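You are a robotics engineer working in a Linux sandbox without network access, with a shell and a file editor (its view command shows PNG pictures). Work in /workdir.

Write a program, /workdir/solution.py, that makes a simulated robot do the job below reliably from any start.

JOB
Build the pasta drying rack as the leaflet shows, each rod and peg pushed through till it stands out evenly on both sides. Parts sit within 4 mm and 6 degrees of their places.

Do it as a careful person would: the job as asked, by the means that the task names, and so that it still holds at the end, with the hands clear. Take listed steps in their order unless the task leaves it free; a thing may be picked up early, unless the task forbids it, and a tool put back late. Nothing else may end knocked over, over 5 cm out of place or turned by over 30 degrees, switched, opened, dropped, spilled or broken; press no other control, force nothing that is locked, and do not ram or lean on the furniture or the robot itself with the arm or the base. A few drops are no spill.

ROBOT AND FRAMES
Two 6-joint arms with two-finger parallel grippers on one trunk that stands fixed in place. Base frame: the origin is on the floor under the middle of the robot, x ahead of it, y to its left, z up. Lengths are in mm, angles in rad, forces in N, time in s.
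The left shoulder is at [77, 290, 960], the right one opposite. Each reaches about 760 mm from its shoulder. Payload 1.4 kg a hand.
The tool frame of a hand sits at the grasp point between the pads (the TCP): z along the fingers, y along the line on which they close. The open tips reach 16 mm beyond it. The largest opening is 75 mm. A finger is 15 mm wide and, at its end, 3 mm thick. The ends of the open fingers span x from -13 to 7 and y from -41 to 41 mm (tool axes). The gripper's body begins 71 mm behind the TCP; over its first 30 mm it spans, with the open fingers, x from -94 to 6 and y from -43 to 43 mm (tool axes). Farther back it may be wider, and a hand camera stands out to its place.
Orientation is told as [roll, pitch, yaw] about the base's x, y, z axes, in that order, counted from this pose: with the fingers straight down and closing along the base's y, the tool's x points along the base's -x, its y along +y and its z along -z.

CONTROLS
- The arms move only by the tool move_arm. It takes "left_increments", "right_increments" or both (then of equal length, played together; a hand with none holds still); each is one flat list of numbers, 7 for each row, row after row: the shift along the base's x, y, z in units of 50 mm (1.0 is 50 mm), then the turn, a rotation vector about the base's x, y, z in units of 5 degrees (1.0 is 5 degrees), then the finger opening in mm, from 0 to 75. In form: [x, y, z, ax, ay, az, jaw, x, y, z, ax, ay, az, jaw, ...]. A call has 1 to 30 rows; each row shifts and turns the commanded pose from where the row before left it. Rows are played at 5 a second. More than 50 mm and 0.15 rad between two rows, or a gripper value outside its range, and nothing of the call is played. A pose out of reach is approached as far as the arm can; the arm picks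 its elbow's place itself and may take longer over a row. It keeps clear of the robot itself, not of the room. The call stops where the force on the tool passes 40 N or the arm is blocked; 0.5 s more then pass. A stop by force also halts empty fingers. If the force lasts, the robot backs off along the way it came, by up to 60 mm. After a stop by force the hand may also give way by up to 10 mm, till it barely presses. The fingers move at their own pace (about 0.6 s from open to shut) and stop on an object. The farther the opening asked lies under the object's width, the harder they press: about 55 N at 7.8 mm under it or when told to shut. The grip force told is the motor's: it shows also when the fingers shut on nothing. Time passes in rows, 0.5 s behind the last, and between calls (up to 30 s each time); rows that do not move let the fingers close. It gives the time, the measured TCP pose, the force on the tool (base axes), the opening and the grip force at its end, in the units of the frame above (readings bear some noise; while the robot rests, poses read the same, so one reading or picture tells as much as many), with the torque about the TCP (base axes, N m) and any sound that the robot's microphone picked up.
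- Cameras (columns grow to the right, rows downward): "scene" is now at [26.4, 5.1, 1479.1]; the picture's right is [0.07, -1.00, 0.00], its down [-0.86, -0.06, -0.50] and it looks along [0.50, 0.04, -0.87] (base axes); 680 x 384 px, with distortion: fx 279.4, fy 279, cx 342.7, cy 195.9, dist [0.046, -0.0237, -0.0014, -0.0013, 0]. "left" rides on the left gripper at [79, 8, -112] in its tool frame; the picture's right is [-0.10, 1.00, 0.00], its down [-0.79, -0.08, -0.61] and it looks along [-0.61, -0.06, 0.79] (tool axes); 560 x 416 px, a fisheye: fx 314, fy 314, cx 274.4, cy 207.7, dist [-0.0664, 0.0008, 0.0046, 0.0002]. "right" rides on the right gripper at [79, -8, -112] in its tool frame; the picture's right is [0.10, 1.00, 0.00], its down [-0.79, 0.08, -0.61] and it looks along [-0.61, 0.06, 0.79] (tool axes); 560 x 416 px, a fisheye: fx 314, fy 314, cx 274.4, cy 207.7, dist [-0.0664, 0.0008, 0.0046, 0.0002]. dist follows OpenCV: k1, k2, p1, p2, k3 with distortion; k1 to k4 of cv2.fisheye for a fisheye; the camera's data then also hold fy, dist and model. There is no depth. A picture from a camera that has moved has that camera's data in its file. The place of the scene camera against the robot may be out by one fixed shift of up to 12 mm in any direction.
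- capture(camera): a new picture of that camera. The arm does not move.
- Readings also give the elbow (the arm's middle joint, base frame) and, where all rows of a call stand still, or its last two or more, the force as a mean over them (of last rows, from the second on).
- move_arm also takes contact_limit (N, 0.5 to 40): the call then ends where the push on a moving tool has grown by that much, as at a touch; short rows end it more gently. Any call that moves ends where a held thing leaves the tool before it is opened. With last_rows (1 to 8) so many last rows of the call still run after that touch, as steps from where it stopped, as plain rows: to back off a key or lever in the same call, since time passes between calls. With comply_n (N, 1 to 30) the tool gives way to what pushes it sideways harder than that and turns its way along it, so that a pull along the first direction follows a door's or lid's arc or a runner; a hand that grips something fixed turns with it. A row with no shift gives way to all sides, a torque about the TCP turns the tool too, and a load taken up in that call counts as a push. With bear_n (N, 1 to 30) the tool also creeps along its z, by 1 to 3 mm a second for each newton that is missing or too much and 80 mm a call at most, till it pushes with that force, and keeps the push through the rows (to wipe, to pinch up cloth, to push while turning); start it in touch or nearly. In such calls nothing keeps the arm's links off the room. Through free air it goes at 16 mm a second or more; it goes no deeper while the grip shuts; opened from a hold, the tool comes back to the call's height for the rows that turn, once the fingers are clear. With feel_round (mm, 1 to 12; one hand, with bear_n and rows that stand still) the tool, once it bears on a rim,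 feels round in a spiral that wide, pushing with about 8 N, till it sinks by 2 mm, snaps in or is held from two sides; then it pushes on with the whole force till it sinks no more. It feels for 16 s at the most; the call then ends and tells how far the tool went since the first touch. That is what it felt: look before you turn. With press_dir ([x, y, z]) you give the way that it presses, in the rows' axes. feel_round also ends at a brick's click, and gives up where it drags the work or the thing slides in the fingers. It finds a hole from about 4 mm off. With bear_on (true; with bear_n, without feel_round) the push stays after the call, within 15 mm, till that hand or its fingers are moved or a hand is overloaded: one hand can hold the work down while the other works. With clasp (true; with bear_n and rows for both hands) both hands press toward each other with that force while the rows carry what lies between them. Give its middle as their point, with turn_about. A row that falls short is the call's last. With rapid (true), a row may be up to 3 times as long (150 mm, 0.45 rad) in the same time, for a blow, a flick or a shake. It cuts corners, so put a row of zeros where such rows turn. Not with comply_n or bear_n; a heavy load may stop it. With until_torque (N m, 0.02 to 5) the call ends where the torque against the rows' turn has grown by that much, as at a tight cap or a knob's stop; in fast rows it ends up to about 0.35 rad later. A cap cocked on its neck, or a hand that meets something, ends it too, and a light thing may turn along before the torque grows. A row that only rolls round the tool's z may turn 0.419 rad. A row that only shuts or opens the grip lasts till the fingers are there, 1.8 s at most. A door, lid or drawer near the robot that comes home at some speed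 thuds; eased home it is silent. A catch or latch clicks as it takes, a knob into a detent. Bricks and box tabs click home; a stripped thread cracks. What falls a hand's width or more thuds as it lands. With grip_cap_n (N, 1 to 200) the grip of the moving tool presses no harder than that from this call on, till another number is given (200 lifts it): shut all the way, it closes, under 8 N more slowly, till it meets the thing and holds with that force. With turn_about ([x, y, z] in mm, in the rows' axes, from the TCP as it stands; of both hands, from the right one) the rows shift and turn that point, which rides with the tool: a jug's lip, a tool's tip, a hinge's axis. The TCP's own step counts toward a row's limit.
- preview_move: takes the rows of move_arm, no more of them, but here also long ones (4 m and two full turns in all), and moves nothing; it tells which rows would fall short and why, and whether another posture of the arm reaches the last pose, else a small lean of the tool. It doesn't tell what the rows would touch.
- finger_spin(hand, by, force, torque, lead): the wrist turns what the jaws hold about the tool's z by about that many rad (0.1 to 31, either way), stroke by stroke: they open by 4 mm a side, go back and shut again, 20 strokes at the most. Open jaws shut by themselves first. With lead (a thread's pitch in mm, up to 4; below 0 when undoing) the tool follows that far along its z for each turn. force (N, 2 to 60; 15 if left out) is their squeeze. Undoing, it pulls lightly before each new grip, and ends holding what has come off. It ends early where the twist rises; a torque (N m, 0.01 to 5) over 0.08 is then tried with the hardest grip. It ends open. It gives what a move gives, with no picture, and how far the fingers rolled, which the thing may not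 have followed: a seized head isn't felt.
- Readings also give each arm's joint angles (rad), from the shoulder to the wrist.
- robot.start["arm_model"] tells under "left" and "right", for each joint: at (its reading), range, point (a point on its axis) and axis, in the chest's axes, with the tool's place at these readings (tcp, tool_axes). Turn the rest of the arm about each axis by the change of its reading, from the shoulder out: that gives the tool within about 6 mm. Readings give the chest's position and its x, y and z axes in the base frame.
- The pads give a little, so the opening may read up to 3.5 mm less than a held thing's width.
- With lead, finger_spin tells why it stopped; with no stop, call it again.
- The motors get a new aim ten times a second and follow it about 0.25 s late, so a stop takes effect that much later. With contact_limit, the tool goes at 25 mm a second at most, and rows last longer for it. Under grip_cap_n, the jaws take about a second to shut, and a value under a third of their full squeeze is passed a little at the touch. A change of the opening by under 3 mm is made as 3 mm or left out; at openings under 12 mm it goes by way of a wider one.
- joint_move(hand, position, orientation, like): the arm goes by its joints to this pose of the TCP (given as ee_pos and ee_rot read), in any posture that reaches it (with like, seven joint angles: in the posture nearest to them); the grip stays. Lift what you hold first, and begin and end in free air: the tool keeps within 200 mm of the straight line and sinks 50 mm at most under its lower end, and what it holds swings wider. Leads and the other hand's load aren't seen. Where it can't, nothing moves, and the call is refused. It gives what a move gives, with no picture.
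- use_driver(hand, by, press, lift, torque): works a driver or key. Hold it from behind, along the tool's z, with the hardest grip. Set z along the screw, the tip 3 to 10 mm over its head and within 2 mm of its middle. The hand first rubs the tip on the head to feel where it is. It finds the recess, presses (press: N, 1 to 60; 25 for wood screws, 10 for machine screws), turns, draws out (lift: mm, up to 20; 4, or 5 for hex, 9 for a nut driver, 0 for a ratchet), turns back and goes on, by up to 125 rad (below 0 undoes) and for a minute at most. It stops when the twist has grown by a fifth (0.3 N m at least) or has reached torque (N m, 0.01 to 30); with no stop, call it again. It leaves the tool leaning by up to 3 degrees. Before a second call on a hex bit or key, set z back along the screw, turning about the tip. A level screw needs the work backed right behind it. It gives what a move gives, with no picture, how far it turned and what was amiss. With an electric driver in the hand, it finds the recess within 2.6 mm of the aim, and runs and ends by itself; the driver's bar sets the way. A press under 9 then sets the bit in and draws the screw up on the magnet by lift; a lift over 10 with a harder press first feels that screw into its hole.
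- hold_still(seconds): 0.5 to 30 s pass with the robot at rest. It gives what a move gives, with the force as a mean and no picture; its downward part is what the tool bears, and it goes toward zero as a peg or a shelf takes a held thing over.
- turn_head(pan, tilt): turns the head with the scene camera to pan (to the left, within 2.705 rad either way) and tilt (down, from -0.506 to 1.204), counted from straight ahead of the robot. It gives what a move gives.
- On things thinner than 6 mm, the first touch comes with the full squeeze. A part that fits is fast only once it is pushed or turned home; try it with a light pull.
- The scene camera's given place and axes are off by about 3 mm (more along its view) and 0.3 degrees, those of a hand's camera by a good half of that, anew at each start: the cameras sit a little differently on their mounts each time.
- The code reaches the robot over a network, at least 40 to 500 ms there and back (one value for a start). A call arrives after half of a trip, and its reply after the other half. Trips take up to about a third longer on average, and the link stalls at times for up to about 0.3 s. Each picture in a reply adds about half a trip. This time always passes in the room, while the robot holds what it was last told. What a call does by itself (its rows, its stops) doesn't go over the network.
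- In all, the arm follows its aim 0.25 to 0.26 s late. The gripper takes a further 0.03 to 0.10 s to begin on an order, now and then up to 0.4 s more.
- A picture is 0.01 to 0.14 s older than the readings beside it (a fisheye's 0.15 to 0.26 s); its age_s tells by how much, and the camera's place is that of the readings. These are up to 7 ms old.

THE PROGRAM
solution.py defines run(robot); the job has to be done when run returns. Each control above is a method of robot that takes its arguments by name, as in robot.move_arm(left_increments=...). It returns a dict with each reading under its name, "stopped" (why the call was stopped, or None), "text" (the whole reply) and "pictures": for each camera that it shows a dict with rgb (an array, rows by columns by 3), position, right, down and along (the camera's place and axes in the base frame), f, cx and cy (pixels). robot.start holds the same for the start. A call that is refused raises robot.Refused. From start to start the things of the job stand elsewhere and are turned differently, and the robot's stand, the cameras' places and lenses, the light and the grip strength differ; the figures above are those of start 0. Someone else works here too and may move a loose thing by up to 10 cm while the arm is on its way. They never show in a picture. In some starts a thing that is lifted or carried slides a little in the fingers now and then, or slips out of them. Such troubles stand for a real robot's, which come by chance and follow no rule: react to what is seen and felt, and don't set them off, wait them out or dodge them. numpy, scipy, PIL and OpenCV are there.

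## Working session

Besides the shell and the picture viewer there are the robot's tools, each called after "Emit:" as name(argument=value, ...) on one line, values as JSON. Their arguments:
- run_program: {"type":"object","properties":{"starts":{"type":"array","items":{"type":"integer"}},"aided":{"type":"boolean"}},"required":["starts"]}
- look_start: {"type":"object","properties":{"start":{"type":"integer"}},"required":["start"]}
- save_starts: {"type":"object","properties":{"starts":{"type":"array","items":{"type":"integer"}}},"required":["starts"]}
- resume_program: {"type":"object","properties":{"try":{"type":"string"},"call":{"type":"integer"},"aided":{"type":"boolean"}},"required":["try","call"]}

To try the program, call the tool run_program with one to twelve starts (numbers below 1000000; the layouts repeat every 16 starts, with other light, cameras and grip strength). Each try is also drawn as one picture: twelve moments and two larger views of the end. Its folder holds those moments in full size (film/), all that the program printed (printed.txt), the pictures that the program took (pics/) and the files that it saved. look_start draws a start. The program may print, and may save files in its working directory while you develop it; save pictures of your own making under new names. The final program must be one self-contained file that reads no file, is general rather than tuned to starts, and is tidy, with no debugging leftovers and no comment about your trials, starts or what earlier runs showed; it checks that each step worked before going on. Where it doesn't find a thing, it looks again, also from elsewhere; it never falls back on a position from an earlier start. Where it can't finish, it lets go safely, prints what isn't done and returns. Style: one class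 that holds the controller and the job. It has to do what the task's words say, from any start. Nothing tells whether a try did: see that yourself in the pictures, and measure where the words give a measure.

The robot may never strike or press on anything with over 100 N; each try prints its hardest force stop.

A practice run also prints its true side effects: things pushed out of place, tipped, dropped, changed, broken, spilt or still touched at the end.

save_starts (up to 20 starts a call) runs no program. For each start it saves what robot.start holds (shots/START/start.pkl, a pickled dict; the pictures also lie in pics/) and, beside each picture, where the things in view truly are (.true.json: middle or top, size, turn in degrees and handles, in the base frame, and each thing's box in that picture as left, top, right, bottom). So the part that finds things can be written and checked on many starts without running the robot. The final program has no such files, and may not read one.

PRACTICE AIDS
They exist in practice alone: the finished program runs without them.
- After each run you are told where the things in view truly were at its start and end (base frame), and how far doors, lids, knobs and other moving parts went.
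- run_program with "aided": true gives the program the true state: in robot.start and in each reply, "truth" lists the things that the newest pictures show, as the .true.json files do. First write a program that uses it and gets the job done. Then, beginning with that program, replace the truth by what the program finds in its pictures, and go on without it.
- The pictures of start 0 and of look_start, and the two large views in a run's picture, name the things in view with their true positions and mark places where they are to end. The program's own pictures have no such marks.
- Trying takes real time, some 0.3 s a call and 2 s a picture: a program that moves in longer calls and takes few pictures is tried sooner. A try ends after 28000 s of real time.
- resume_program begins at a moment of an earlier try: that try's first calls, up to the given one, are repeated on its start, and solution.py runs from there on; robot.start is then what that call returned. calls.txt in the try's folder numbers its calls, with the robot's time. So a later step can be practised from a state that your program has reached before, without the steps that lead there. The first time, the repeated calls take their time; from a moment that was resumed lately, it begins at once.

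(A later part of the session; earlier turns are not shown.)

```bash
cd /workdir; cat src/f_holding.py src/h_job.py
```

```text
    # ---------------------------------------------------------------- taking and handing over

    def grip_options(self, kind, by_end):
        """The grips that keep the gripper's body off the part. The more troubles a step had, the more chance rates them."""
        options, skin = grips(kind, by_end), np.c_[SHAPES[kind].skin, np.zeros(len(SHAPES[kind].skin))]
        bodies = {width: self.body("left", width + PLAY[kind]) for width in {grip.width for grip in options}}
        for grip in options:
            grip.rating += self.random.normal(0, self.next_slot().troubles)
        return [grip for grip in options if self.body_clearance(bodies[grip.width], grip.pose, skin, 6) > 4.5]

    def rate_grips(self, hand, name, options, courses, margin):
        """The holds, the best first, with which a hand can take a part along its course for one of its symmetries,
        and get in and out at the end. A wrist on the other arm's side rates low."""
        kind, holds, obstacles = self.frames[name].kind, [], self.obstacles([name])
        obstacles = obstacles[cdist(obstacles[:, :3], courses[0, -1:, :3, 3])[:, 0] < 420]
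        obstacles = np.r_[obstacles, [(*arm_root(OTHER[hand]) + up * EZ, SHOULDER_ROOM) for up in range(0, 270, 50)]]
        bodies, twins = {width: self.body(hand, width + PLAY[kind]) for width in {grip.width for grip in options}}, symmetries(kind)
        for grip in options:
            poses, best = courses @ grip.pose, Hold(-np.inf, hand, grip, None)
            joints, room = self.joints_for(hand, np.concatenate([poses, poses[:, -1:] @ frame(-45 * EZ)], 1))
            room = np.where(np.abs(np.diff(joints, axis=1)).max((1, 2)) < 1, room.min(1), 0)
            for way in np.argsort(-room)[:(room > 5 + min(margin, 3)).sum()]:
                across = (courses[way, -1, 1, 3] - carry(poses[way, -1], -170 * EZ)[1]) * np.sign(arm_root(hand)[1])
                rating, least = grip.rating - 150 / room[way] - max(across, 0) / 25, 12.0
                for step in np.roll(joints[way, ::-1], -1, 0):
                    if least < margin or rating + least <= best.rating + 0.5:
                        break
                    least = self.clearance(hand, step, bodies[grip.width], obstacles, least)
                if least >= margin and rating + least > best.rating + 0.5:
                    best = Hold(rating + least, hand, grip, twins[way])
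            holds += [best] if best.twin is not None else []
        return sorted(holds, key=lambda hold: -hold.rating)

    def find_meeting(self, name, giver, given, taken, spare):
        """A pose of a part in the air at which both hands' grips can be had, and the symmetry for the taker's."""
        kind, taker, count = self.frames[name].kind, OTHER[giver], 1500
        giving, taking = self.body(giver, given.width + PLAY[kind]), self.body(taker, taken.width + 2 * PLAY[kind])
        meetings, apart = [], spare + (9 if kind == "peg" else 20)
        for symmetry in symmetries(kind)[::3 if kind in ROUND else 1]:
            grip = symmetry @ taken.pose
            points = np.c_[carry(given.pose, giving.points), np.zeros(len(giving.points))]
            if min(self.body_clearance(taking, grip @ frame(-back * EZ), points, 40) for back in (0, 40)) < apart:
                continue
            poses = np.tile(np.eye(4), (count, 1, 1))
            poses[:, :3, :3] = Rotation.random(count, self.random).as_matrix()
            poses[:, :3, 3] = self.random.uniform((330, -130, 900), (520, 130, 1060), (count, 3))
            reached = [self.joints_for(hand, poses @ tool @ frame(-back * EZ))
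                       for hand, tool in ((giver, given.pose), (taker, grip)) for back in (0, 55)]
            room = np.min([room for _, room in reached], 0)
            meetings += [(room[k], poses[k], symmetry, reached[0][0][k], reached[2][0][k]) for k in np.nonzero(room > 20)[0]]
        if not meetings:
            return None
        loaded, obstacles = self.body(giver, given.width, (kind, inverse(given.pose))), self.obstacles([name])
        for _, pose, symmetry, first, second in sorted(meetings, key=lambda meeting: meeting[1][2, 3] / 6 - meeting[0])[:40]:
            crowd = np.r_[obstacles, self.arm_points(giver, first, giving)]
            if self.clearance(giver, first, loaded, obstacles) > 35 and self.clearance(taker, second, taking, obstacles) > 35 \
                    and self.clearance(taker, second, taking, crowd) > apart - 2:
                return pose, symmetry
        return None

    def find_hand_over(self, name, giver, given, holds, spare=0.0):
        """The first of the other hand's holds that it can get from the giver, and the pose of the part for that."""
        for hold in holds[:50]:
            meeting = self.find_meeting(name, giver, given, hold.grip, spare)
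            if meeting:
                return hold._replace(twin=meeting[1]), meeting[0]
        return None

    def holder(self, name):
        return next((hand for hand in HANDS if self.arms[hand].holds == name), None)

    def present_grip(self, hand):
        return SimpleNamespace(pose=inverse(self.load(hand)[1]), width=self.arms[hand].width, rating=0)

    def holds_on(self, name, by_end, then):
        """The holds, the best first, that a free hand can take on a part so that it can go to a pose (then)."""
        kind = self.frames[name].kind
        options, courses = self.grip_options(kind, by_end), np.stack([then @ symmetries(kind), self.pose(name) @ symmetries(kind)], 1)
        for margin in (2.5, 0.0):
            holds = [hold for hand in HANDS for hold in self.rate_grips(hand, name, options, courses, margin)]
            if holds:
                return sorted(holds, key=lambda hold: -hold.rating)
        raise Lost([name], "cannot be taken")

    def take(self, name, hold):
        self.attach(name, self.frames[name].parent, hold.twin)
        self.park(OTHER[hold.hand])
        self.grasp(hold.hand, name, hold.grip)
        return hold.hand

    def grip_pose(self, name, grip):
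        """The tool's pose for a grip. At a rod or peg that hangs askew in its hole the pads stand square to the hole,
        so that they swing it into line as they close."""
        entry, tool = self.frames[name], self.pose(name) @ grip.pose
        if entry.kind not in ROUND or entry.parent in ("table", *HANDS):
            return tool
        axis = self.pose(entry.parent)[:3, 1]
        pivot = carry(self.pose(name), np.clip(inverse(entry.pose)[1, 3], -ROUND[entry.kind][1], ROUND[entry.kind][1]) * EY)
        return frame(pivot, turn(np.cross(axis, tool[:3, 1]) * (axis @ tool[:3, 1]))) @ shifted(tool, -pivot)

    def grasp(self, hand, name, grip):
        """Closes a hand on a part, after a look at it with the fingers as wide open as there is room for."""
        arm, entry, start = self.arms[hand], self.frames[name], self.grip_pose(name, grip) @ frame(-50 * EZ)
        narrow = min(grip.width + PLAY[entry.kind] * (1 if entry.parent == "table" else 2), 75)
        joints, obstacles = self.joints_for(hand, start)[0], self.obstacles()
        wide = max([narrow] + [gap for gap in (45, 60, 75) if self.clearance(hand, joints, self.body(hand, gap), obstacles) > 8])
        self.set_jaw(hand, min(wide, arm.jaw))
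        self.travel(hand, start)
        self.set_jaw(hand, wide)
        self.allow_move(name, 0.7)
        self.expect(hand, name)
        self.set_jaw(hand, narrow)
        for back, learn in ((25, 1), (0, 0.7), (0, 0.5), (0, 0.5), (0, 0.5)):
            goal = self.grip_pose(name, grip) @ frame(-back * EZ)
            if self.stroke(hand, goal, goal[:3, 2], 22 if back else 32, learn):
                raise Trouble(f"the fingers ran into something at the {name}")
            if back:
                self.expect(hand, name)
            miss = offset(inverse(goal) @ self.pose(hand))
            self.note("grasp", name, back, miss[:3])
            if not back and (np.abs(miss[:3]) < (3, 2, 2)).all():
                break
        self.set_jaw(hand, 0)
        self.note("closed", name, arm.gap)
        if not grip.width - 4.5 < arm.gap < grip.width + 2:
            raise Lost([name], "cannot be felt")
        arm.holds, arm.width = name, grip.width
        self.seat_in_hand(hand)

    def seat_in_hand(self, hand):
        """Tells the filter that a part lies flat between the pads, and that it may have slid along them."""
        name = self.arms[hand].holds
        kind, pose = self.load(hand)
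        across = pose[:3, np.abs(pose[1, :3]).argmax()]
        axes = turn(np.cross(across * np.sign(across[1]), EY)) @ pose[:3, :3]
        self.add_frame(name, hand, frame(swivelled(pose, axes)[:3, 3] * (1, 0, 1), axes), np.zeros(6), kind)
        self.allow_slip(hand, 1.0)

    def allow_slip(self, hand, size):
        name = self.arms[hand].holds
        kind, pose = self.load(hand)
        across = np.abs(pose[1, :3]) > 0.7
        spread = size * np.r_[np.where(across, 0.3, 2.0), np.where(across, 2.0, 0.3)]
        if self.arms[hand].squeeze == LIGHT_GRIP:
            spread[3:] = 4 * size
        spread[4] *= kind not in ROUND
        self.loosen(name, spread, about=carry(inverse(pose), PINCH))

    def check_hold(self, hand):
        arm = self.arms[hand]
        if arm.gap < arm.width - 5:
            raise Trouble(f"the {arm.holds} slipped out of the fingers")

    def release(self, hand, parent):
        """Opens a hand and draws it back. Gives what it held, which now rides on another frame."""
        arm = self.arms[hand]
        name, arm.holds = arm.holds, None
        if self.frames[name].parent == hand:
            self.attach(name, parent)
        self.withdraw(hand, arm.width + PLAY[self.frames[name].kind])
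        return name

    def withdraw(self, hand, jaw):
        self.set_jaw(hand, jaw)
        self.line(hand, self.pose(hand) @ frame(-45 * EZ), 10, 0.6)

    def lay_down(self, hand):
        """Puts what a hand holds on a bare place of the table, where it has to be found anew."""
        arm, (kind, load) = self.arms[hand], self.load(hand)
        self.park(*HANDS)
        picture = self.robot.capture(camera="scene")["pictures"]["scene"]
        places, colours = top_view(picture, self.pose("scene camera"), TABLE_Z, 5.0, *WORK_AREA)
        bare, twins = places[binary_erosion(warmth(colours) < -0.05, iterations=4)], symmetries(kind)
        body, obstacles = self.body(hand, arm.width + PLAY[kind]), self.obstacles([arm.holds], OTHER[hand])
        for place, need in zip(self.random.choice(bare, 30000), np.linspace(45, 5, 30000)):
            axes, middle, _ = LIES[kind][-1 if kind in ROUND else self.random.integers(2)]
            pose = frame(place + (middle + 1) * EZ, turn(self.random.uniform(0, 2 * np.pi) * EZ) @ axes) @ self.random.choice(twins)
            tools = np.array([shifted(pose, 60 * EZ), pose]) @ inverse(load)
            joints, room = self.joints_for(hand, tools)
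            if room.min() > need and self.clearance(hand, joints[1], body, obstacles) > 2 \
                    and cdist(carry(pose, SHAPES[kind].skin[::5])[:, :2], bare[:, :2]).min(1).max() < 5:
                self.travel(hand, tools[0])
                self.line(hand, tools[1], 6)
                return self.forget(self.release(hand, "table"))
        raise Trouble(f"there is no room to lay the {arm.holds} down")

    def hand_over(self, name, hold, pose):
        giver = self.holder(name)
        self.travel(giver, self.tool_for(giver, pose))
        self.check_hold(giver)
        self.attach(name, giver, hold.twin)
        self.grasp(hold.hand, name, hold.grip)
        self.release(giver, hold.hand)
        self.check_hold(hold.hand)
        self.park(giver)

    # ---------------------------------------------------------------- the job

    def choose(self, slot):
        """Gives a slot a loose part of its kind: the nearest one, after a trouble the next."""
        if slot.part and self.frames[slot.part].parent != "table":
            return
        if "base" in self.missing() or not self.loose(slot.kind):
            self.survey()
        loose = self.loose(slot.kind)
        if "base" in self.missing() or not loose:
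            raise Trouble("cannot find: " + ", ".join(self.missing()))
        slot.part = loose[slot.troubles % len(loose)]

    def loose(self, kind):
        names = [name for name in self.parts() if (self.frames[name].kind, self.frames[name].parent) == (kind, "table")]
        return sorted(names, key=lambda name: self.pose(name)[0, 3])

    def settle(self, slot):
        """Tells the filter how an upright or the beam sits once it is home. The uprights then sway with the beam."""
        if slot.kind == "upright":
            foot = inverse(self.pose("base")) @ self.aim(slot, 0) @ frame(FOOT_Z * EZ)
            self.assume(slot.part, "base", foot, (0.3, 0.3, 0.2, 1, 1, 1), FOOT_Z * EZ)
        elif slot.kind == "beam":
            seat = frame(BEAM_Z * EZ) @ nearest_twin("beam", self.frames["beam"].pose)
            self.assume("beam", "base", seat, (2, 3, 0.3, 1, 0.15, 1.5))
            for other in self.slots[:2]:
                self.attach(other.part, "beam")

    def free_hands(self, slot):
        """Gets the hands out of whatever they were doing: a part that is well in its hole stays there."""
        for hand, arm in self.arms.items():
            fitting = arm.holds and arm.holds == slot.part and "base" in self.parts()
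            depth = SEATS[slot.kind].deep - self.misses(slot)[1].max() if fitting and self.near_hole(slot) else -99
            if depth > 9 and self.in_hole(slot):
                self.let_go(hand, slot)
            elif arm.holds and arm.gap < arm.width - 5:
                self.forget(arm.holds)
                arm.holds = None
            elif depth > -15:
                self.set_jaw(hand, 0)
                self.line(hand, shifted(self.pose(hand), -30 * self.pose(slot.part)[:3, :3] @ SEATS[slot.kind].way), 6)
            elif not arm.holds and self.clearance(hand, arm.joints, self.body(hand, arm.gap), self.obstacles()) < 15:
                self.withdraw(hand, max(arm.jaw, arm.gap + 14))

    def near_hole(self, slot):
        self.in_hole(slot)
        return self.misses(slot)[0].max() < 20

    def find_again(self, name):
        """Looks from several places for a part that is held or fitted. Gives whether it is still about there."""
        hands = [hand for hand in HANDS if not self.arms[hand].holds]
        for size, hand in zip((2, 4, 6, 8), hands * 4):
            self.allow_move(name, size)
            lost = self.look(hand, [name, "base"])
            if name not in lost and self.fits[name].length > 50:
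                return True
            if "base" in lost and size == 4 and not self.holder(name):
                self.forget("base")
                self.survey()
        return False

    def recover(self, slot, trouble):
        """After a trouble, finds out where the parts have got to."""
        self.free_hands(slot)
        for name in trouble.names if isinstance(trouble, Lost) else ():
            entry = self.frames[name]
            if entry.kind and entry.parent == "table":
                for other in self.loose(entry.kind):
                    self.forget(other)
            elif entry.kind and "base" in self.parts() and not self.find_again(name):
                if self.holder(name):
                    self.lay_down(self.holder(name))
                self.forget(name)
        for hand, arm in self.arms.items():
            if arm.holds and (slot.troubles % 3 == 0 or slot is not self.next_slot()):
                self.lay_down(hand)
        if self.missing():
            self.survey()
        self.park(*[hand for hand, arm in self.arms.items() if not arm.holds])

    def next_slot(self):
        return next((slot for slot in self.slots if not slot.done), None)

    def work_off(self, slack):
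        """Fills the open slots in their order."""
        slot = trouble = None
        while self.next_slot():
            try:
                if trouble:
                    self.recover(slot, trouble)
                slot, trouble = self.next_slot(), None
                self.choose(slot)
                self.fill(slot, slack[slot.kind])
                self.settle(slot)
                slot.done = True
                self.note("done", slot.part)
            except (Trouble, self.robot.Refused) as error:
                print(f"Trouble: {error}.")
                slot.troubles, trouble = slot.troubles + 1, error
                if slot.troubles > MOST_TROUBLES:
                    raise

    def leave(self):
        """Lets go safely and takes the hands clear."""
        if self.next_slot():
            self.free_hands(self.next_slot())
        for hand, arm in self.arms.items():
            if arm.holds:
                self.lay_down(hand)
        self.park(*HANDS)

    def build(self):
        """Builds the rack, then checks every peg and rod once more."""
        try:
            self.take_reading(self.robot.turn_head(pan=0.0, tilt=1.0))
            picture = self.robot.capture(camera="scene")["pictures"]["scene"]
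            self.add_frame("scene camera", None, camera_pose(picture), (7, 7, 8, 0.35, 0.35, 0.35))
            self.work_off(FIRST_SLACK)
            for slot in self.slots:
                slot.done = slot.kind not in ROUND
            self.work_off(LAST_SLACK)
        except (Trouble, self.robot.Refused):
            print("Giving up.")
        try:
            self.leave()
        except (Trouble, self.robot.Refused) as error:
            print(f"Not done: the hands are not clear, as {error}.")
        undone = [f"the {slot.kind} at {slot.x:.0f} mm along the base" for slot in self.slots if not slot.done]
        print("Not done, or not confirmed: " + ", ".join(undone) + "." if undone else "The rack is built.")

    def note(self, *what):
        pass


def run(robot):
    RackBuilder(robot).build()
```

```bash
cd /workdir; cat src/g_fitting.py
```

```text
    # ---------------------------------------------------------------- fitting

    def tool_for(self, hand, pose):
        """The hand's pose that gives what it holds a pose."""
        return pose @ inverse(self.load(hand)[1])

    def hosts(self, slot):
        """What a slot's part goes into or onto: a part for each of its tips."""
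        if slot.kind in ("upright", "rod"):
            return ["base" if slot.kind == "upright" else "beam"]
        uprights = [other.part for other in self.slots[:2] if other.x * slot.x >= 0]
        return uprights if slot.twin[1, 1] > 0 else uprights[::-1]

    def site(self, slot):
        """A slot's pose, from where its hosts are."""
        base, host = self.pose("base"), self.pose(self.hosts(slot)[0])
        if slot.kind == "beam":
            far, near = (carry(self.pose(other.part), TOP_Z * EZ) for other in self.slots[:2])
            along, across = unit(far - near), unit(np.cross(base[:3, 2], far - near))
            return frame((far + near) / 2, np.c_[along, across, np.cross(along, across)]) @ frame((BEAM_Z - UPRIGHT_Z - TOP_Z) * EZ)
        at = {"upright": (slot.x, 0, UPRIGHT_Z), "peg": (0, 0, PEG_HOLE_Z), "rod": (slot.x, 0, 0)}[slot.kind]
        return host @ nearest_twin("base", inverse(host) @ base) @ frame(at)

    def aim(self, slot, short):
        """The pose of a slot's part when it is short of home by so much."""
        return self.site(slot) @ slot.twin @ frame(-short * SEATS[slot.kind].way)

    def misses(self, slot):
        """For each tip of a slot's part, how far it is beside its hole's axis and how far short of home."""
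        seat, pose = SEATS[slot.kind], inverse(self.aim(slot, 0)) @ self.pose(slot.part)
        miss = carry(pose, seat.tips) - seat.tips
        self.note("tip", slot.part, *(miss + seat.deep * seat.way), turn_of(pose) / DEG,
                  *[self.doubt(slot.part, host, tip)[:3] for host, tip in zip(self.hosts(slot), seat.tips)])
        return np.linalg.norm(np.cross(miss, seat.way), axis=1), -miss @ seat.way

    def in_hole(self, slot):
        """Whether a slot's part has gone in, at least by its tips."""
        slot.twin = nearest_twin(slot.kind, inverse(self.site(slot)) @ self.pose(slot.part))
        aside, short = self.misses(slot)
        return aside.max() < 4 + SHAPES[slot.kind].radius / 15 * (slot.kind == "rod") and np.abs(short).max() < SEATS[slot.kind].deep - 4

    def thread(self, slot):
        """Tells the filter that a part that has gone in runs through its holes, or its holes round the tenons."""
        seat = SEATS[slot.kind]
        for host, tip in zip(self.hosts(slot), seat.tips):
            if slot.kind in ROUND:
                tip = min(-(inverse(self.aim(slot, 0)) @ self.pose(slot.part))[1, 3], tip[1] - 4) * EY
            hole = carry(inverse(self.pose(host)), self.site(slot)[:3, 3]) * (slot.kind != "beam")
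            pose = self.relation(slot.part, host, tip)[0]
            on_axis = frame(np.where(seat.way, pose[:3, 3], hole), pose[:3, :3])
            self.assume(slot.part, host, on_axis, [None if share else 0.4 for share in seat.way] + [None] * 3, tip)

    def allow_sway(self, size):
        """Allows that a touch has shifted the base and has rocked what stands on it."""
        self.loosen("base", size * np.array([0.8, 0.8, 0.1, 0.15, 0.05, 0.2]))
        for name in self.parts():
            kind, parent = self.frames[name].kind, self.frames[name].parent
            if (kind, parent) == ("upright", "base"):
                self.loosen(name, size * np.array([0.1, 0.1, 0.2, 0.5, 0.4, 0.4]), about=FOOT_Z * EZ)
            elif (kind, parent) == ("beam", "base"):
                self.loosen(name, size * np.array([1, 0.1, 0.1, 0.7, 0.05, 0.5]), about=(FOOT_Z + UPRIGHT_Z - BEAM_Z) * EZ)
            elif (kind, parent) == ("upright", "beam"):
                self.loosen(name, size * np.array([0.05, 0.05, 0.02, 0.25, 0.25, 0.1]), about=(BEAM_Z - UPRIGHT_Z) * EZ)

    def watch(self, hand, slot, size=1.0, inside=False):
        """Both hands' cameras follow up a move of a held part that may have touched the rack. Gives its misses."""
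        self.check_hold(hand)
        self.allow_slip(hand, size / 4)
        self.allow_sway(size)
        if inside:
            self.thread(slot)
        lost = [self.see(camera, [slot.part, *self.hosts(slot)]) for camera in (OTHER[hand], hand)]
        if lost[0] and (lost[1] or self.see(OTHER[hand], lost[0])):
            raise Lost(lost[0])
        return self.misses(slot)

    def take_up_watch(self, hand, slot):
        """The free hand finds a place, out of the other's way, from which it sees the held part and its hosts."""
        seat, body = SEATS[slot.kind], self.body(hand, self.arms[hand].gap, self.load(hand))
        tools = np.array([self.tool_for(hand, self.aim(slot, short)) for short in (seat.deep + 10, seat.deep / 2, -10)])
        keep_off = np.vstack([self.arm_points(hand, joints, body, 15) for joints in self.joints_for(hand, tools)[0]])
        for host, tip in zip(self.hosts(slot), seat.tips):
            self.sight(OTHER[hand], [slot.part, host], tip, keep_off)

    def courses(self, slot, stop=0.0):
        """For each symmetry of a slot's part, poses on its way in till it is short of home by a stop."""
        seat = SEATS[slot.kind]
        steps = [frame(-short * seat.way) for short in (seat.deep + 30, seat.deep / 2 + 15, stop)]
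        return self.site(slot) @ symmetries(slot.kind)[:, None] @ steps

    def stop(self, slot):
        """How far short of home a slot's part has to be let go for a new grip, as the fingers would meet the rack:
        a peg that is held at its middle, a rod that has slid between the pads."""
        hand = self.holder(slot.part)
        place = carry(self.present_grip(hand).pose, 12 * EZ)[1] if hand else -np.inf
        if slot.kind == "peg":
            return 0.0 if hand and place < -20 else PEG_REGRIP
        return place + 50 if slot.kind == "rod" and place > -41 else 0.0

    def fitting_holds(self, hand, slot):
        return self.rate_grips(hand, slot.part, self.grip_options(slot.kind, True), self.courses(slot), MARGIN[slot.kind])

    def pick(self, slot):
        """Lifts a slot's part with a hold that takes it to its place, or else that leaves room for the other hand to."""
        name, pose, courses = slot.part, self.pose(slot.part), self.courses(slot, self.stop(slot))
        self.rests = {}
        if slot.kind in ROUND and 17 < self.frames[name].pose[2, 3] < 25:
            level = turn(EZ * np.arctan2(-pose[0, 1], pose[1, 1]))
            self.rests[slot.kind + " rest"] = frame((*pose[:2, 3], self.pose("table")[2, 3] + 3), level)
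        holds = self.holds_on(name, False, shifted(pose, 50 * EZ))
        plans = [(fitting.rating, hold) for hold in holds
                 for fitting in self.rate_grips(hold.hand, name, [hold.grip], courses, MARGIN[slot.kind])]
        if all(rating < 0 for rating, _ in plans):
            takers = {hand: self.fitting_holds(OTHER[hand], slot) for hand in HANDS}
            for hold in holds[:40]:
                found = self.find_hand_over(name, hold.hand, hold.grip, takers[hold.hand], 3.0)
                plans.append((found[0].rating - 15 if found else -50, hold))
        hand = self.take(name, max(plans, key=lambda plan: plan[0] + plan[1].rating)[1])
        self.line(hand, shifted(self.pose(hand), 60 * EZ), 10, 0.8)
        self.check_hold(hand)

    def bring(self, slot):
        """Gets a slot's part into a hand that can take it to its place. Gives that hand."""
        name = slot.part
        if not self.holder(name):
            self.pick(slot)
        for attempt in range(4):
            giver = self.holder(name)
            given, taker = self.present_grip(giver), OTHER[giver]
            for hold in self.rate_grips(giver, name, [given], self.courses(slot, self.stop(slot)), MARGIN[slot.kind] - 5):
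                slot.twin = hold.twin
                return giver
            anyhow = [Hold(0, taker, grip, None) for grip in self.random.permutation(self.grip_options(slot.kind, True))]
            found = self.find_hand_over(name, giver, given, self.fitting_holds(taker, slot))
            found = found or self.find_hand_over(name, giver, given, anyhow)
            if not found or attempt == 3:
                break
            self.hand_over(name, *found)
        raise Trouble(f"no hand can take the {name} to its place")

    def present(self, slot):
        """Brings a slot's part before its hole. Gives the hand that holds it."""
        seat, hand = SEATS[slot.kind], self.bring(slot)
        self.travel(hand, self.tool_for(hand, self.aim(slot, seat.deep + 28)))
        self.check_hold(hand)
        self.allow_slip(hand, 1.0)
        self.see(hand, [slot.part])
        self.take_up_watch(hand, slot)
        return hand

    def enter(self, hand, slot):
        """Sets the tips of a held part into their holes: strokes to the rim till one ends in line, then a push.
        A push that fails rocks the rack, so the next stroke aims where the rack stood before."""
        seat, pushes, rocked = SEATS[slot.kind], 0, False
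        aim = self.aim(slot, seat.deep + 4)
        for attempt in range(18):
            if self.stroke(hand, self.tool_for(hand, aim), aim[:3, :3] @ seat.way, learn=0.5 if attempt else 1):
                raise Trouble(f"the {slot.part} ran into something")
            aside, short = self.watch(hand, slot, 1.0 if rocked else 0.15)
            if rocked and pushes % 3 == 0:
                self.take_up_watch(hand, slot)
                aside, short = self.misses(slot)
            if short.max() < seat.deep - 6 and aside.max() < 3:
                return
            aim = self.aim(slot, seat.deep - 1.5)
            rocked = aside.max() < 1.1 + 0.05 * attempt and short.min() < seat.deep + 1.2
            if rocked:
                wiggle, pushes = WIGGLE * (pushes > 0), pushes + 1
                self.line(hand, self.tool_for(hand, self.aim(slot, seat.deep - 12 - 2 * wiggle)), 4 - 2 * wiggle, wiggle=wiggle)
                depth = seat.deep - self.watch(hand, slot)[1]
                if depth.min() > 4:
                    return
                host, tip = self.hosts(slot)[depth.argmin()], seat.tips[depth.argmin()]
                on_rim = self.relation(slot.part, host, tip + (0.3 - depth.min()) * seat.way)[0]
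                self.assume(slot.part, host, on_rim, [0.4 if share else None for share in seat.way] + [None] * 3, tip)
        raise Trouble(f"the {slot.part} does not go into its hole")

    def drive(self, hand, slot):
        """Pushes a held part on along its hole, till it is as far as the grip allows or sticks for the third time.
        Rods and pegs bind unless the grip is light and the pads stay in line with the hole."""
        seat, round_part, axes = SEATS[slot.kind], slot.kind in ROUND, self.load(hand)[1][:3, :3]
        short, ahead, stuck, slack = self.misses(slot)[1].mean(), 0.0, 0, 1.4

        def tool(depth):
            load = self.load(hand)[1]
            return self.aim(slot, depth) @ inverse(swivelled(load, axes) if round_part else load)

        for _ in range(12):
            goal = self.stop(slot) if round_part else -4.0
            near = 6.0 if goal else slack
            if abs(short - goal) < near or 0 < short < goal or stuck == 3:
                return
            if round_part:
                self.set_jaw(hand, 0, LIGHT_GRIP)
            if np.linalg.norm(turn_of(inverse(tool(short)) @ self.pose(hand))) > 2 * DEG:
                self.line(hand, tool(short), 3)
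            target = short + (goal - short) / np.ceil(abs(short - goal) / seat.step)
            self.line(hand, tool(target - ahead), 2 if stuck else 5, wiggle=WIGGLE if stuck else 0)
            before, short = short, self.watch(hand, slot, inside=True)[1].mean()
            self.note("drive", target, ahead, short)
            if short - target + ahead > (9 if before - short < 0.4 * (before - target) else 14) and short > goal + near:
                self.line(hand, tool(min(short + 6, seat.deep - 8)), 5)
                short, ahead, stuck = self.watch(hand, slot, inside=True)[1].mean(), 0.0, stuck + 1
            elif (short - goal) * (before - goal) < 0:
                ahead, slack = -0.6 * ahead, 2.1
            else:
                ahead = np.clip(ahead + 0.7 * (short - target), -6, 8)

    def inspect(self, slot):
        """Looks how far a part that no hand holds has gone in: from where the hands are, then from other places."""
        seat, name, hosts, ends, seen = SEATS[slot.kind], slot.part, self.hosts(slot), 0.0, False
        hands = sorted(HANDS, key=lambda hand: np.linalg.norm(self.pose(hand)[:3, 3] - self.pose(name)[:3, 3]))
        self.allow_move(name, 1.5)
        self.thread(slot)
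        for attempt, hand in enumerate(hands[::-1] + hands * 2):
            lost = self.look(hand, [name, hosts[0]]) if attempt > 1 else self.see(hand, [name, *hosts])
            self.note("inspect", name, lost, np.round(self.fits[name], 2))
            seen |= name not in lost and self.fits[name].length > 50
            ends += self.fits[name].ends
            if lost or ends < 0:
                self.allow_move(name, 2)
                ends = 0.0
            sure = max(self.doubt(name, host, tip)[:3] @ np.abs(seat.way) for host, tip in zip(hosts, seat.tips)) < 0.7
            if attempt and not lost and sure and (slot.kind not in ROUND or ends > 8):
                return
        raise Trouble(f"cannot see how far the {name} has gone in") if seen else Lost([name])

    def fill(self, slot, slack):
        """Fits a slot's part, from whatever state it is in, till it is seen to be home within some slack (mm)."""
        for attempt in range(6):
            hand = self.holder(slot.part)
            if not hand and self.in_hole(slot):
                self.inspect(slot)
                if self.in_hole(slot) and np.abs(self.misses(slot)[1]).max() < min(slack + 0.4 * attempt, 3.3):
                    return
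            if not self.in_hole(slot):
                hand = self.present(slot)
                self.enter(hand, slot)
            else:
                hand = hand or self.take(slot.part, self.holds_on(slot.part, True, self.aim(slot, 0))[0])
                self.in_hole(slot)
                self.thread(slot)
                self.see(hand, [slot.part])
                self.take_up_watch(hand, slot)
            self.drive(hand, slot)
            self.let_go(hand, slot)
        raise Trouble(f"the {slot.part} does not get home")

    def let_go(self, hand, slot):
        """Leaves a part in its hole. A peg that is in by its tip alone sags."""
        short, entry = self.misses(slot)[1].max(), self.frames[slot.part]
        self.release(hand, self.hosts(slot)[0] if slot.kind in ROUND else "base")
        if slot.kind == "peg" and short > 28:
            rim, up = (short - 11) * EY, self.pose(slot.part)[2, :3]
            entry.pose = entry.pose @ frame(rim, turn(np.cross(EY, up) * PEG_SAG)) @ frame(-rim)
```

```bash
cd /workdir; cat dev/sol_dev.py; cat dev/harness.py; sed -n 300,470p runs/036_start55/log.txt | cut -c1-260
```

```text
import sys; sys.path.insert(0,'/workdir/dev')
from harness import *
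def run(robot):
    def go():
        c=Dev(Bot(robot)); c.quiet=True; c.build()
    full(go)
"""dev only: logging robot, checkpoints, overlays"""
from util import *
import os, traceback
T0=time.time()
class Bot:
    def __init__(s,robot,n=0): s.r=robot; s.start=robot.start; s.Refused=robot.Refused; s.n=n; s.last=robot.start; s.truth={}
    def __getattr__(s,k):
        f=getattr(s.r,k)
        def call(**kw):
            r=f(**kw); s.n+=1; s.last=r
            odd=[l for l in r.get('text','').split('\n') if l and not l.startswith(('time_s','left_','right_','chest','head','truth')) and 'joints allow a turn' not in l]
            if odd and k!='capture': print(f'[{s.n}] TEXT',' / '.join(odd)[:300])
            if r.get('stopped'): print(f'[{s.n}] STOPPED',k,r['stopped'])
            return r
        return call
class Dev(RackBuilder):
    quiet=False; prev=''; ndone=0
    def note(s,*w):
        n=s.robot.n
        if w[0]=='see':
            _,cam,pic,fits=w
            os.makedirs('ov',exist_ok=True)
            try: cv2.imwrite(f'ov/{n:03d}_{cam}.jpg',overlay(s,cam,pic)[:,:,::-1])
            except Exception: pass
            if not s.quiet or any(sh<.7 and l>50 for sh,l,_ in fits.values()): print(f'[{n}] see {cam}',' '.join(f"{k.replace(' ','')[:2]+k[-1]}:{sh:.2f}/{l:.0f}" for k,(sh,l,_) in fits.items() if l>50 and (sh<.8 or l>400)))
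        elif w[0]=='done': s.checkpoint('done%d'%s.ndone,quiet=True); s.ndone+=1; print(f'[{n}] DONE',w[1],'t=%.0f real=%.0f'%(s.reading['time_s'],time.time()-T0))
        else:
            line=' '.join(map(str,(f'[{n}]',*w)))
            if line!=s.prev: print(line)
            s.prev=line
    def see(s,camera,*a,**k):
        if s.keep: s.checkpoint(f'see{s.robot.n+1}',quiet=True)
        r=super().see(camera,*a,**k)
        if s.keep: pickle.dump(s.robot.last,open(f'ck/pic{s.robot.n}.pkl','wb'))
        return r
    keep=True
    def checkpoint(s,tag,quiet=False):
        os.makedirs('ck',exist_ok=True)
        d={k:v for k,v in s.__dict__.items() if k not in('robot','last_fit')}
        d['reading']={k:v for k,v in d['reading'].items() if k!='pictures'}
        st={'pictures':{c:{k:(v if k!='rgb' else np.zeros(v.shape[:2]+(0,))) for k,v in p.items()} for c,p in s.robot.start['pictures'].items()}}
        pickle.dump((d,s.robot.n,st),open(f'ck/{tag}.pkl','wb'))
        if not quiet: print(f'[{s.robot.n}] checkpoint',tag,'t=%.0f'%s.reading['time_s'])
    @classmethod
    def resume(cls,robot,path):
        d,n,st=pickle.load(open(path,'rb')); c=cls.__new__(cls); c.__dict__.update(d)
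        for a in c.arms.values(): a.__dict__.setdefault('trail',[])
        c.robot=Bot(robot,n) if robot else SimpleNamespace(n=n); c.robot.start=st; return c
def seed(c,things): seed_truth(c,things)
def compare(c,things):
    """filter minus truth for the parts"""
    out=''
    for t in things:
        k=KIND.get(t['name']); N=[n for n in c.parts() if n.startswith(k or '?')]
        if N:
            n=min(N,key=lambda n:np.linalg.norm(c.pose(n)[:3,3]-t['centre'])); e=c.pose(n)[:3,3]-t['centre']
            out+=' %s(%.0f %.0f %.0f)'%(n[:2]+n[-1],*e)
    return out
def guarded(f):
    def run(robot):
        t=time.time()
        try: f(robot)
        except Exception: print(traceback.format_exc()[-1500:])
        print('real %.0f s'%(time.time()-t))
    return run

def full(robot,quiet=True):
    """whole job; the detailed log goes to log.txt, a digest to the output"""
    import sys,io,contextlib
    out=sys.stdout
    class Tee:
        def __init__(s): s.f=open('log.txt','w'); s.buf=''
        def write(s,t):
            s.f.write(t); s.f.flush(); s.buf+=t
            while '\n' in s.buf:
                l,s.buf=s.buf.split('\n',1)
                if not l.startswith('[') or 'STOPPED' in l: out.write(l[:200]+'\n')
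        def flush(s): pass
    with contextlib.redirect_stdout(Tee()):
        t=time.time()
        try: robot()
        except Exception: print(traceback.format_exc()[-1200:])
        print('real %.0f s'%(time.time()-t))
[519] inspect rod 3 [] [  0.93 304.07   4.71]
[519] tip rod 3 [  0.18 143.77   0.69] [ 0.31 -0.   -0.2 ] [0.23 0.42 1.08]
[527] grasp rod 3 25 [0.98 0.92 0.05]
[528] grasp rod 3 0 [ 0.17  1.02 -0.17]
[529] closed rod 3 10.9
[529] tip rod 3 [ -0.85 143.73   1.6 ] [ 0.83 -0.   -0.25] [1.58 2.19 6.75]
[533] sight ['rod 3', 'beam'] [] [0.37 0.48 0.33]
[533] tip rod 3 [  1.86 149.79   0.53] [ 0.17  0.09 -0.85] [0.37 0.48 0.33]
[535] tip rod 3 [  1.86 149.79   0.53] [ 0.17  0.   -0.85] [0.37 0.48 0.33]
[536] slide rod 3 28.166666666666668 [ 6.04 16.37] [-10.86  -3.49] False
[536] inspect rod 3 [] [  0.96 270.9   -3.66]
[537] inspect rod 3 [] [  0.94 347.36  13.05]
[540] slide rod 3 2.166666666666659 [244.05 247.7 ] [14.72 16.75] False
[540] see right bae:0.99/453 bem:0.96/1119 up1:0.96/418 ro3:0.80/405 pe0:0.63/76 pe1:0.48/61
[540] inspect rod 3 [] [  0.8  405.23  -5.42]
[542] see left bae:0.69/171 bem:0.94/612 up1:0.76/107 ro2:0.94/420 ro3:0.93/458
[542] inspect rod 3 [] [  0.93 458.26   5.79]
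[542] tip rod 3 [  0.71 150.86  -0.19] [-0.02  0.   -0.44] [0.17 0.24 0.24]
[542] DONE rod 3 t=1068 real=714
[542] tip rod 4 [ -29.6  -130.53 -185.61] [ 0.25 -0.05 25.16] [0.75 0.89 0.55]
[549] grasp rod 4 25 [-1.56 -0.83 -2.84]
[550] grasp rod 4 0 [ 0.54 -0.62  0.89]
[551] closed rod 4 10.9
[557] see left bem:0.99/649 ro4:0.58/228 pe1:0.62/87
[557] sight ['rod 4', 'beam'] [] [0.58 0.66 0.46]
[559] see left bem:0.94/1024 ro4:0.64/226 pe1:0.69/87
[559] sight ['rod 4', 'beam'] [] [0.52 0.46 0.3 ]
[561] see left bem:0.93/949 ro2:0.72/196 ro4:0.49/284
[561] sight ['rod 4', 'beam'] ['rod 4'] [0.52 0.45 0.3 ]
[563] see left bem:0.94/947 ro2:0.75/196 ro4:0.51/308 pe1:0.68/125
[565] see left bem:0.94/947 ro2:0.78/196 ro4:0.54/310
Trouble: the rod 4 cannot be seen in the expected place.
[565] tip rod 4 [ 0.6  -5.12 -1.06] [-0.26 -0.    0.2 ] [0.47 0.62 0.77]
[569] see left bae:0.93/737 bem:0.90/410 up1:0.88/442 ro4:0.96/441 pe1:0.60/72
[571] tip rod 4 [ -1.48 -33.82   3.47] [0.46 0.   0.74] [1.48 1.89 7.15]
[576] sight ['rod 4', 'beam'] [] [0.66 0.46 0.25]
[578] see left bae:0.72/398 bem:0.96/888 ro4:0.52/241 pe1:0.43/97
[578] sight ['rod 4', 'beam'] ['rod 4'] [0.66 0.46 0.25]
[580] see left bem:0.96/979 ro4:0.60/241 pe1:0.62/104
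[580] sight ['rod 4', 'beam'] [] [0.58 0.45 0.22]
[582] see left bem:0.97/979 ro4:0.53/246 pe1:0.69/104
[584] see left bem:0.97/979 ro4:0.40/246 pe1:0.66/104
Trouble: the rod 4 cannot be seen in the expected place.
[584] tip rod 4 [-0.64 -3.69 -0.12] [-0.12 -0.    0.12] [0.45 0.55 0.85]
[590] tip rod 4 [ -1.29 -32.06   3.12] [ 0.73 -0.    0.36] [2.02 0.54 6.9 ]
[594] see left bae:1.00/464 bem:0.96/866 ro4:0.53/213
[594] sight ['rod 4', 'beam'] ['rod 4'] [0.95 0.91 6.99]
[596] see left bae:0.78/375 bem:0.98/1156 ro0:0.75/169 ro4:0.44/235 pe1:0.56/99
[596] sight ['rod 4', 'beam'] ['rod 4'] [0.95 0.91 6.99]
[598] see left bem:0.93/771 ro0:0.79/101 ro4:0.59/338
[598] sight ['rod 4', 'beam'] [] [0.61 0.47 0.41]
[600] see left bem:0.91/772 ro0:0.67/97 ro2:0.77/200 ro4:0.69/359 pe1:0.73/123
[601] tip rod 4 [-0.33 -3.44  1.44] [ 0.13  0.23 -0.02] [0.44 0.55 0.31]
[603] see left bem:0.90/772 ro0:0.62/93 ro4:0.73/357 pe1:0.78/123
[604] tip rod 4 [-0.74  1.21 -0.83] [-0.09  0.16 -0.02] [0.39 0.52 0.29]
[606] see left bem:0.94/772 ro0:0.59/100 ro4:0.74/346 pe1:0.78/125
[607] see right ro1:0.94/484 ro2:0.47/70
[607] tip rod 4 [ 0.   14.81  0.71] [-0.34 -0.02  0.57] [0.53 0.6  0.37]
[610] see left bem:0.90/726 ro4:0.66/321
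[611] tip rod 4 [ 0.49 45.23  0.64] [ 0.87  0.38 -1.06] [0.28 0.31 0.29]
[611] drive 101.39057763496135 0.0 104.76922617591191
[613] slide rod 4 -12.999999999999996 [-148.1   -92.69] [-15.37   3.53] True
[613] see left bem:0.91/495 up1:0.58/51 pe1:0.77/141
[614] see right bae:0.10/425 up0:0.10/54 ro1:0.99/411 ro2:0.64/157 ro3:0.61/117
[614] tip rod 4 [ 1.57 46.06  2.91] [ 3.69 -1.59 -2.37] [0.35 0.34 0.29]
[614] drive 69.84615078394128 2.365053978665395 103.94430524547785
[616] see left bem:0.86/622 up1:0.79/139 ro0:0.24/59 ro4:0.72/351 pe1:0.55/123
[617] slide rod 4 12.999999999999996 [230.69 265.8 ] [-10.87   6.73] True
[617] see right ro0:0.75/104 ro1:0.92/444 ro2:0.55/154 ro3:0.77/102
[617] tip rod 4 [-0.82 60.65  1.22] [-0.59 -0.56  1.87] [0.33 0.51 0.29]
[620] slide rod 4 -10.83333333333333 [-231.18 -183.6 ] [-15.57  12.09] True
[620] see left bem:0.84/651 ro0:0.54/64 ro4:0.78/400 pe1:0.77/123
[621] slide rod 4 4.333333333333332 [201.63 224.76] [-13.97  13.07] True
[621] see right bae:0.98/458 up0:0.75/252 ro1:0.58/367 ro2:0.76/231 ro3:0.66/200
[621] tip rod 4 [-0.83 78.7  -0.04] [0.31 0.39 0.19] [0.32 0.36 0.28]
[621] drive 59.566848295420186 0.0 71.29613300385368
[623] see left bem:0.79/300 up1:0.26/99 ro2:0.54/125 pe1:0.25/143
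[624] see right bae:0.95/473 up0:0.72/265 pe0:0.69/52
[624] tip rod 4 [ 2.02 92.57 -0.48] [ 1.65 -0.88 -1.2 ] [0.49 0.42 1.46]
[624] drive 35.64806650192684 8.0 57.42979343813853
[626] see left bem:0.86/624 ro2:0.51/141 pe1:0.52/130
[627] see right bae:0.99/487 bem:0.61/100 up0:0.78/341 ro2:0.71/282 ro3:0.51/254 pe0:0.79/63
[627] tip rod 4 [-2.56 96.18 -0.3 ] [-0.56 -0.27  1.69] [0.36 0.52 0.32]
[629] see left bem:0.84/623 ro2:0.48/141 pe1:0.52/130
[630] tip rod 4 [  0.14 119.75   0.78] [ 0.53 -0.01 -0.19] [0.34 0.35 0.36]
[630] drive 26.908453200168246 0.0 30.251592500533377
[632] see left up1:0.37/88 ro2:0.20/110 pe1:0.52/145
[633] tip rod 4 [  2.08 128.2    3.49] [ 2.39 -0.96 -0.97] [0.41 0.52 1.08]
[633] drive 0.0 2.3401975102555914 21.797224443022273
[635] see left bem:0.87/619 up1:0.58/65 ro2:0.48/122
[636] see right bae:0.86/498 ro0:0.54/140 ro2:0.50/298 ro3:0.58/269 pe0:0.76/94
[636] tip rod 4 [ -4.59 132.08  -1.4 ] [-1.11 -0.11  2.11] [0.36 0.43 0.37]
[638] tip rod 4 [ -4.59 132.08  -1.4 ] [-1.11  0.    2.12] [0.36 0.43 0.37]
[639] inspect rod 4 [] [  0.91 381.48   8.71]
[640] see left bem:0.94/523 up1:0.53/64 ro2:0.36/122
[640] inspect rod 4 [] [  0.94 384.07   9.43]
[640] tip rod 4 [ -0.62 130.49  -0.5 ] [-0.15 -0.    0.07] [0.36 0.41 0.36]
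[645] see right up0:0.70/269 up1:0.86/515 ro0:0.44/110 ro4:0.98/407 pe1:0.72/148
[648] see right up1:0.84/469 ro0:0.63/81 ro3:0.50/157 ro4:0.98/437 pe1:0.79/186
[648] grasp rod 4 25 [ 2.13  1.97 -0.99]
[649] grasp rod 4 0 [ 0.53 -1.17  0.11]
[650] closed rod 4 10.6
[650] tip rod 4 [  0.22 130.78  -0.39] [-0.21  0.   -0.06] [1.67 2.26 6.7 ]
[653] slide rod 4 -30.333333333333332 [ 97.23 127.31] [-16.3  -16.15] False
[653] see left bae:0.72/81 bem:0.90/675 up0:0.47/191 up1:0.71/117
[653] sight ['rod 4', 'beam'] [] [0.35 1.44 0.46]
[655] slide rod 4 4.333333333333332 [212.77 230.44] [-13.09   2.53] False
[655] see left bae:0.30/371 bem:0.91/662 up0:0.63/244
[655] sight ['rod 4', 'beam'] [] [0.34 1.34 0.44]
[657] sight ['rod 4', 'beam'] [] [0.33 0.52 0.39]
[657] tip rod 4 [  0.56 131.1   -1.86] [-0.41  0.09 -0.18] [0.33 0.52 0.39]
[660] slide rod 4 -2.166666666666666 [158.07 170.76] [-2.74 11.12] False
[660] see left bae:0.86/536 bem:0.85/859 up0:0.70/249 ro4:0.75/228
[661] see right bae:0.78/189 bem:0.72/276 up1:0.73/286 ro0:0.75/77 ro2:0.69/74 pe1:0.56/271
[661] tip rod 4 [  3.88 132.55   2.92] [ 1.34 -0.4  -1.69] [0.41 0.73 0.47]
[661] drive 0.0 0.0 17.450970123155514
[663] slide rod 4 2.166666666666659 [141.77 163.52] [-5.37 11.85] False
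[663] see left bae:0.93/464 bem:0.90/792 up0:0.70/253 up1:0.68/253 ro2:0.58/354 ro3:0.52/274 ro4:0.65/219
[664] see right bem:0.60/276 up1:0.43/273 ro0:0.62/77
[664] tip rod 4 [ -0.64 132.65   2.38] [1.23 0.07 0.57] [0.38 0.85 0.41]
[666] slide rod 4 -2.166666666666666 [159.72 166.72] [-11.16   6.76] False
[667] see right up1:0.55/345
[667] tip rod 4 [  3.54 133.91   3.83] [ 1.84 -0.44 -1.25] [0.36 0.98 0.4 ]
[667] drive 0.0 0.0 16.08787797787562
[669] slide rod 4 2.166666666666659 [159.41 161.76] [2.59 4.88] False
[669] see left bae:0.92/460 bem:0.91/801 up0:0.71/254 up1:0.66/260 ro2:0.59/359 ro3:0.72/277 ro4:0.67/228
[670] tip rod 4 [  0.08 133.7    2.13] [1.23 0.35 0.35] [0.37 0.84 0.4 ]
[672] slide rod 4 -2.166666666666666 [154.96 167.19] [-8.74  8.65] False
[673] see right bem:0.78/296 ro0:0.79/67 ro3:0.63/56
[673] tip rod 4 [  2.55 135.     2.05] [ 1.04  0.22 -1.05] [0.4  0.97 0.44]
[673] drive 0.0 0.0 15.002006257828612
[675] see left bae:0.90/452 bem:0.85/794 up0:0.67/252 up1:0.63/255 ro2:0.69/358
[676] see right bem:0.59/275
[676] tip rod 4 [ -1.53 134.99   1.23] [0.83 0.1  1.  ] [0.41 0.49 0.42]
[678] tip rod 4 [ -1.53 134.99   1.23] [0.82 0.01 1.  ] [0.41 0.49 0.42]
[679] inspect rod 4 [] [  0.88 226.5   11.77]
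[680] see right bem:0.71/201 up0:0.63/95 up1:0.88/465
[680] inspect rod 4 [] [  0.91 399.55   7.94]
[680] tip rod 4 [ -0.28 135.5    0.41] [0.33 0.   0.27] [0.33 0.39 0.38]
[686] see right bae:0.87/734 bem:0.95/865 ro0:0.75/270 ro2:0.74/327 ro3:0.69/411 ro4:1.00/445 pe0:0.76/86
[689] see right bae:0.80/764 bem:0.94/736 up0:0.90/401 ro2:0.75/326 ro3:0.68/306 ro4:0.97/484 pe0:0.61/85
[689] grasp rod 4 25 [ 3.26 -0.24  1.37]
[690] grasp rod 4 0 [ 0.13 -0.95 -1.09]
[691] closed rod 4 10.6
[691] tip rod 4 [  0.22 134.39  -0.46] [-0.25  0.    0.14] [1.47 2.17 6.7 ]
[692] see right bae:0.79/803 bem:0.92/717 up0:0.85/411 up1:0.95/432 ro0:0.77/406 ro2:0.61/392 pe0:0.74/93 pe1:0.78/61
[694] slide rod 4 2.166666666666659 [159.67 178.11] [8.57 9.54] False
[694] sight ['rod 4', 'beam'] [] [0.28 0.18 0.28]
[694] tip rod 4 [  0.16 135.28   0.45] [ 0.13 -0.03 -0.02] [0.28 0.18 0.28]
[697] see left bae:0.82/403 bem:0.92/692 ro2:0.79/275 ro3:0.68/274
[698] slide rod 4 0.0 [307.45 307.45] [-4.6 -4.6] False
[698] see right bae:0.85/724 bem:0.94/865 up0:0.85/416 up1:0.92/476 ro0:0.75/448 ro2:0.58/441 ro3:0.83/417 pe0:0.73/101 pe1:0.68/69
[698] tip rod 4 [ -0.04 151.26   1.81] [ 0.72 -0.11  0.17] [0.25 0.27 0.27]
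[698] drive 0.0 0.0 -1.255420070408661
[698] tip rod 4 [ -0.04 151.26   1.81] [ 0.72 -0.11  0.17] [0.25 0.27 0.27]
[700] tip rod 4 [ -0.04 151.26   1.81] [ 0.72 -0.    0.17] [0.25 0.27 0.27]
[701] inspect rod 4 [] [  0.93 367.25   6.28]
[702] slide rod 4 -2.166666666666666 [347.91 358.75] [-3.53  2.61] False
[702] see right bae:0.83/581 bem:0.95/966 ro0:0.73/404 ro2:0.72/343 ro3:0.59/317 ro4:0.94/458 pe1:0.80/68
[702] inspect rod 4 [] [  0.94 458.05 -20.03]
[705] see right bem:0.91/821 ro0:0.70/340 ro2:0.72/301 ro3:0.72/268 pe1:0.54/86
[705] inspect rod 4 [] [  0.86 394.42   4.73]
[707] inspect rod 4 [] [  0.81 224.54  13.86]
[707] tip rod 4 [ -0.03 152.44  -0.02] [ 0.09 -0.    0.26] [0.41 0.39 0.48]
[707] DONE rod 4 t=1414 real=1007
[707] tip rod 1 [  34.45 -138.88 -185.96] [ 0.34 -0.06 24.4 ] [1.33 1.21 0.71]
[714] grasp rod 1 25 [-1.7  -2.58  0.94]
[715] grasp rod 1 0 [ 1.65  1.38 -1.66]
[716] closed rod 1 10.9
[723] see left bem:0.90/540 ro1:0.69/307 pe1:0.54/119
[723] sight ['rod 1', 'beam'] [] [0.82 0.61 0.28]
```

```bash
cd /workdir/dev; export OMP_NUM_THREADS=1 OPENBLAS_NUM_THREADS=1; cat show.py; python show.py 036_start55 563 565 582 613 614 620 623 632 661
```

```text
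import sys,glob,cv2
from util import mosaic
import os
if os.path.exists('/workdir/pics/m.png'): os.remove('/workdir/pics/m.png')
d=sys.argv[1]; ims=[]
for n in sys.argv[2:]:
    f=glob.glob(f'/workdir/runs/{d}*/ov/{int(n):03d}_*') if n.isdigit() else glob.glob(f'/workdir/runs/{d}*/film/*{n[1:]}*')
    if not f: print('no',n); continue
    ims.append(cv2.imread(sorted(f)[0])[:,:,::-1])
mosaic(ims,min(len(ims),2 if len(ims) in(2,4) else 3))
```

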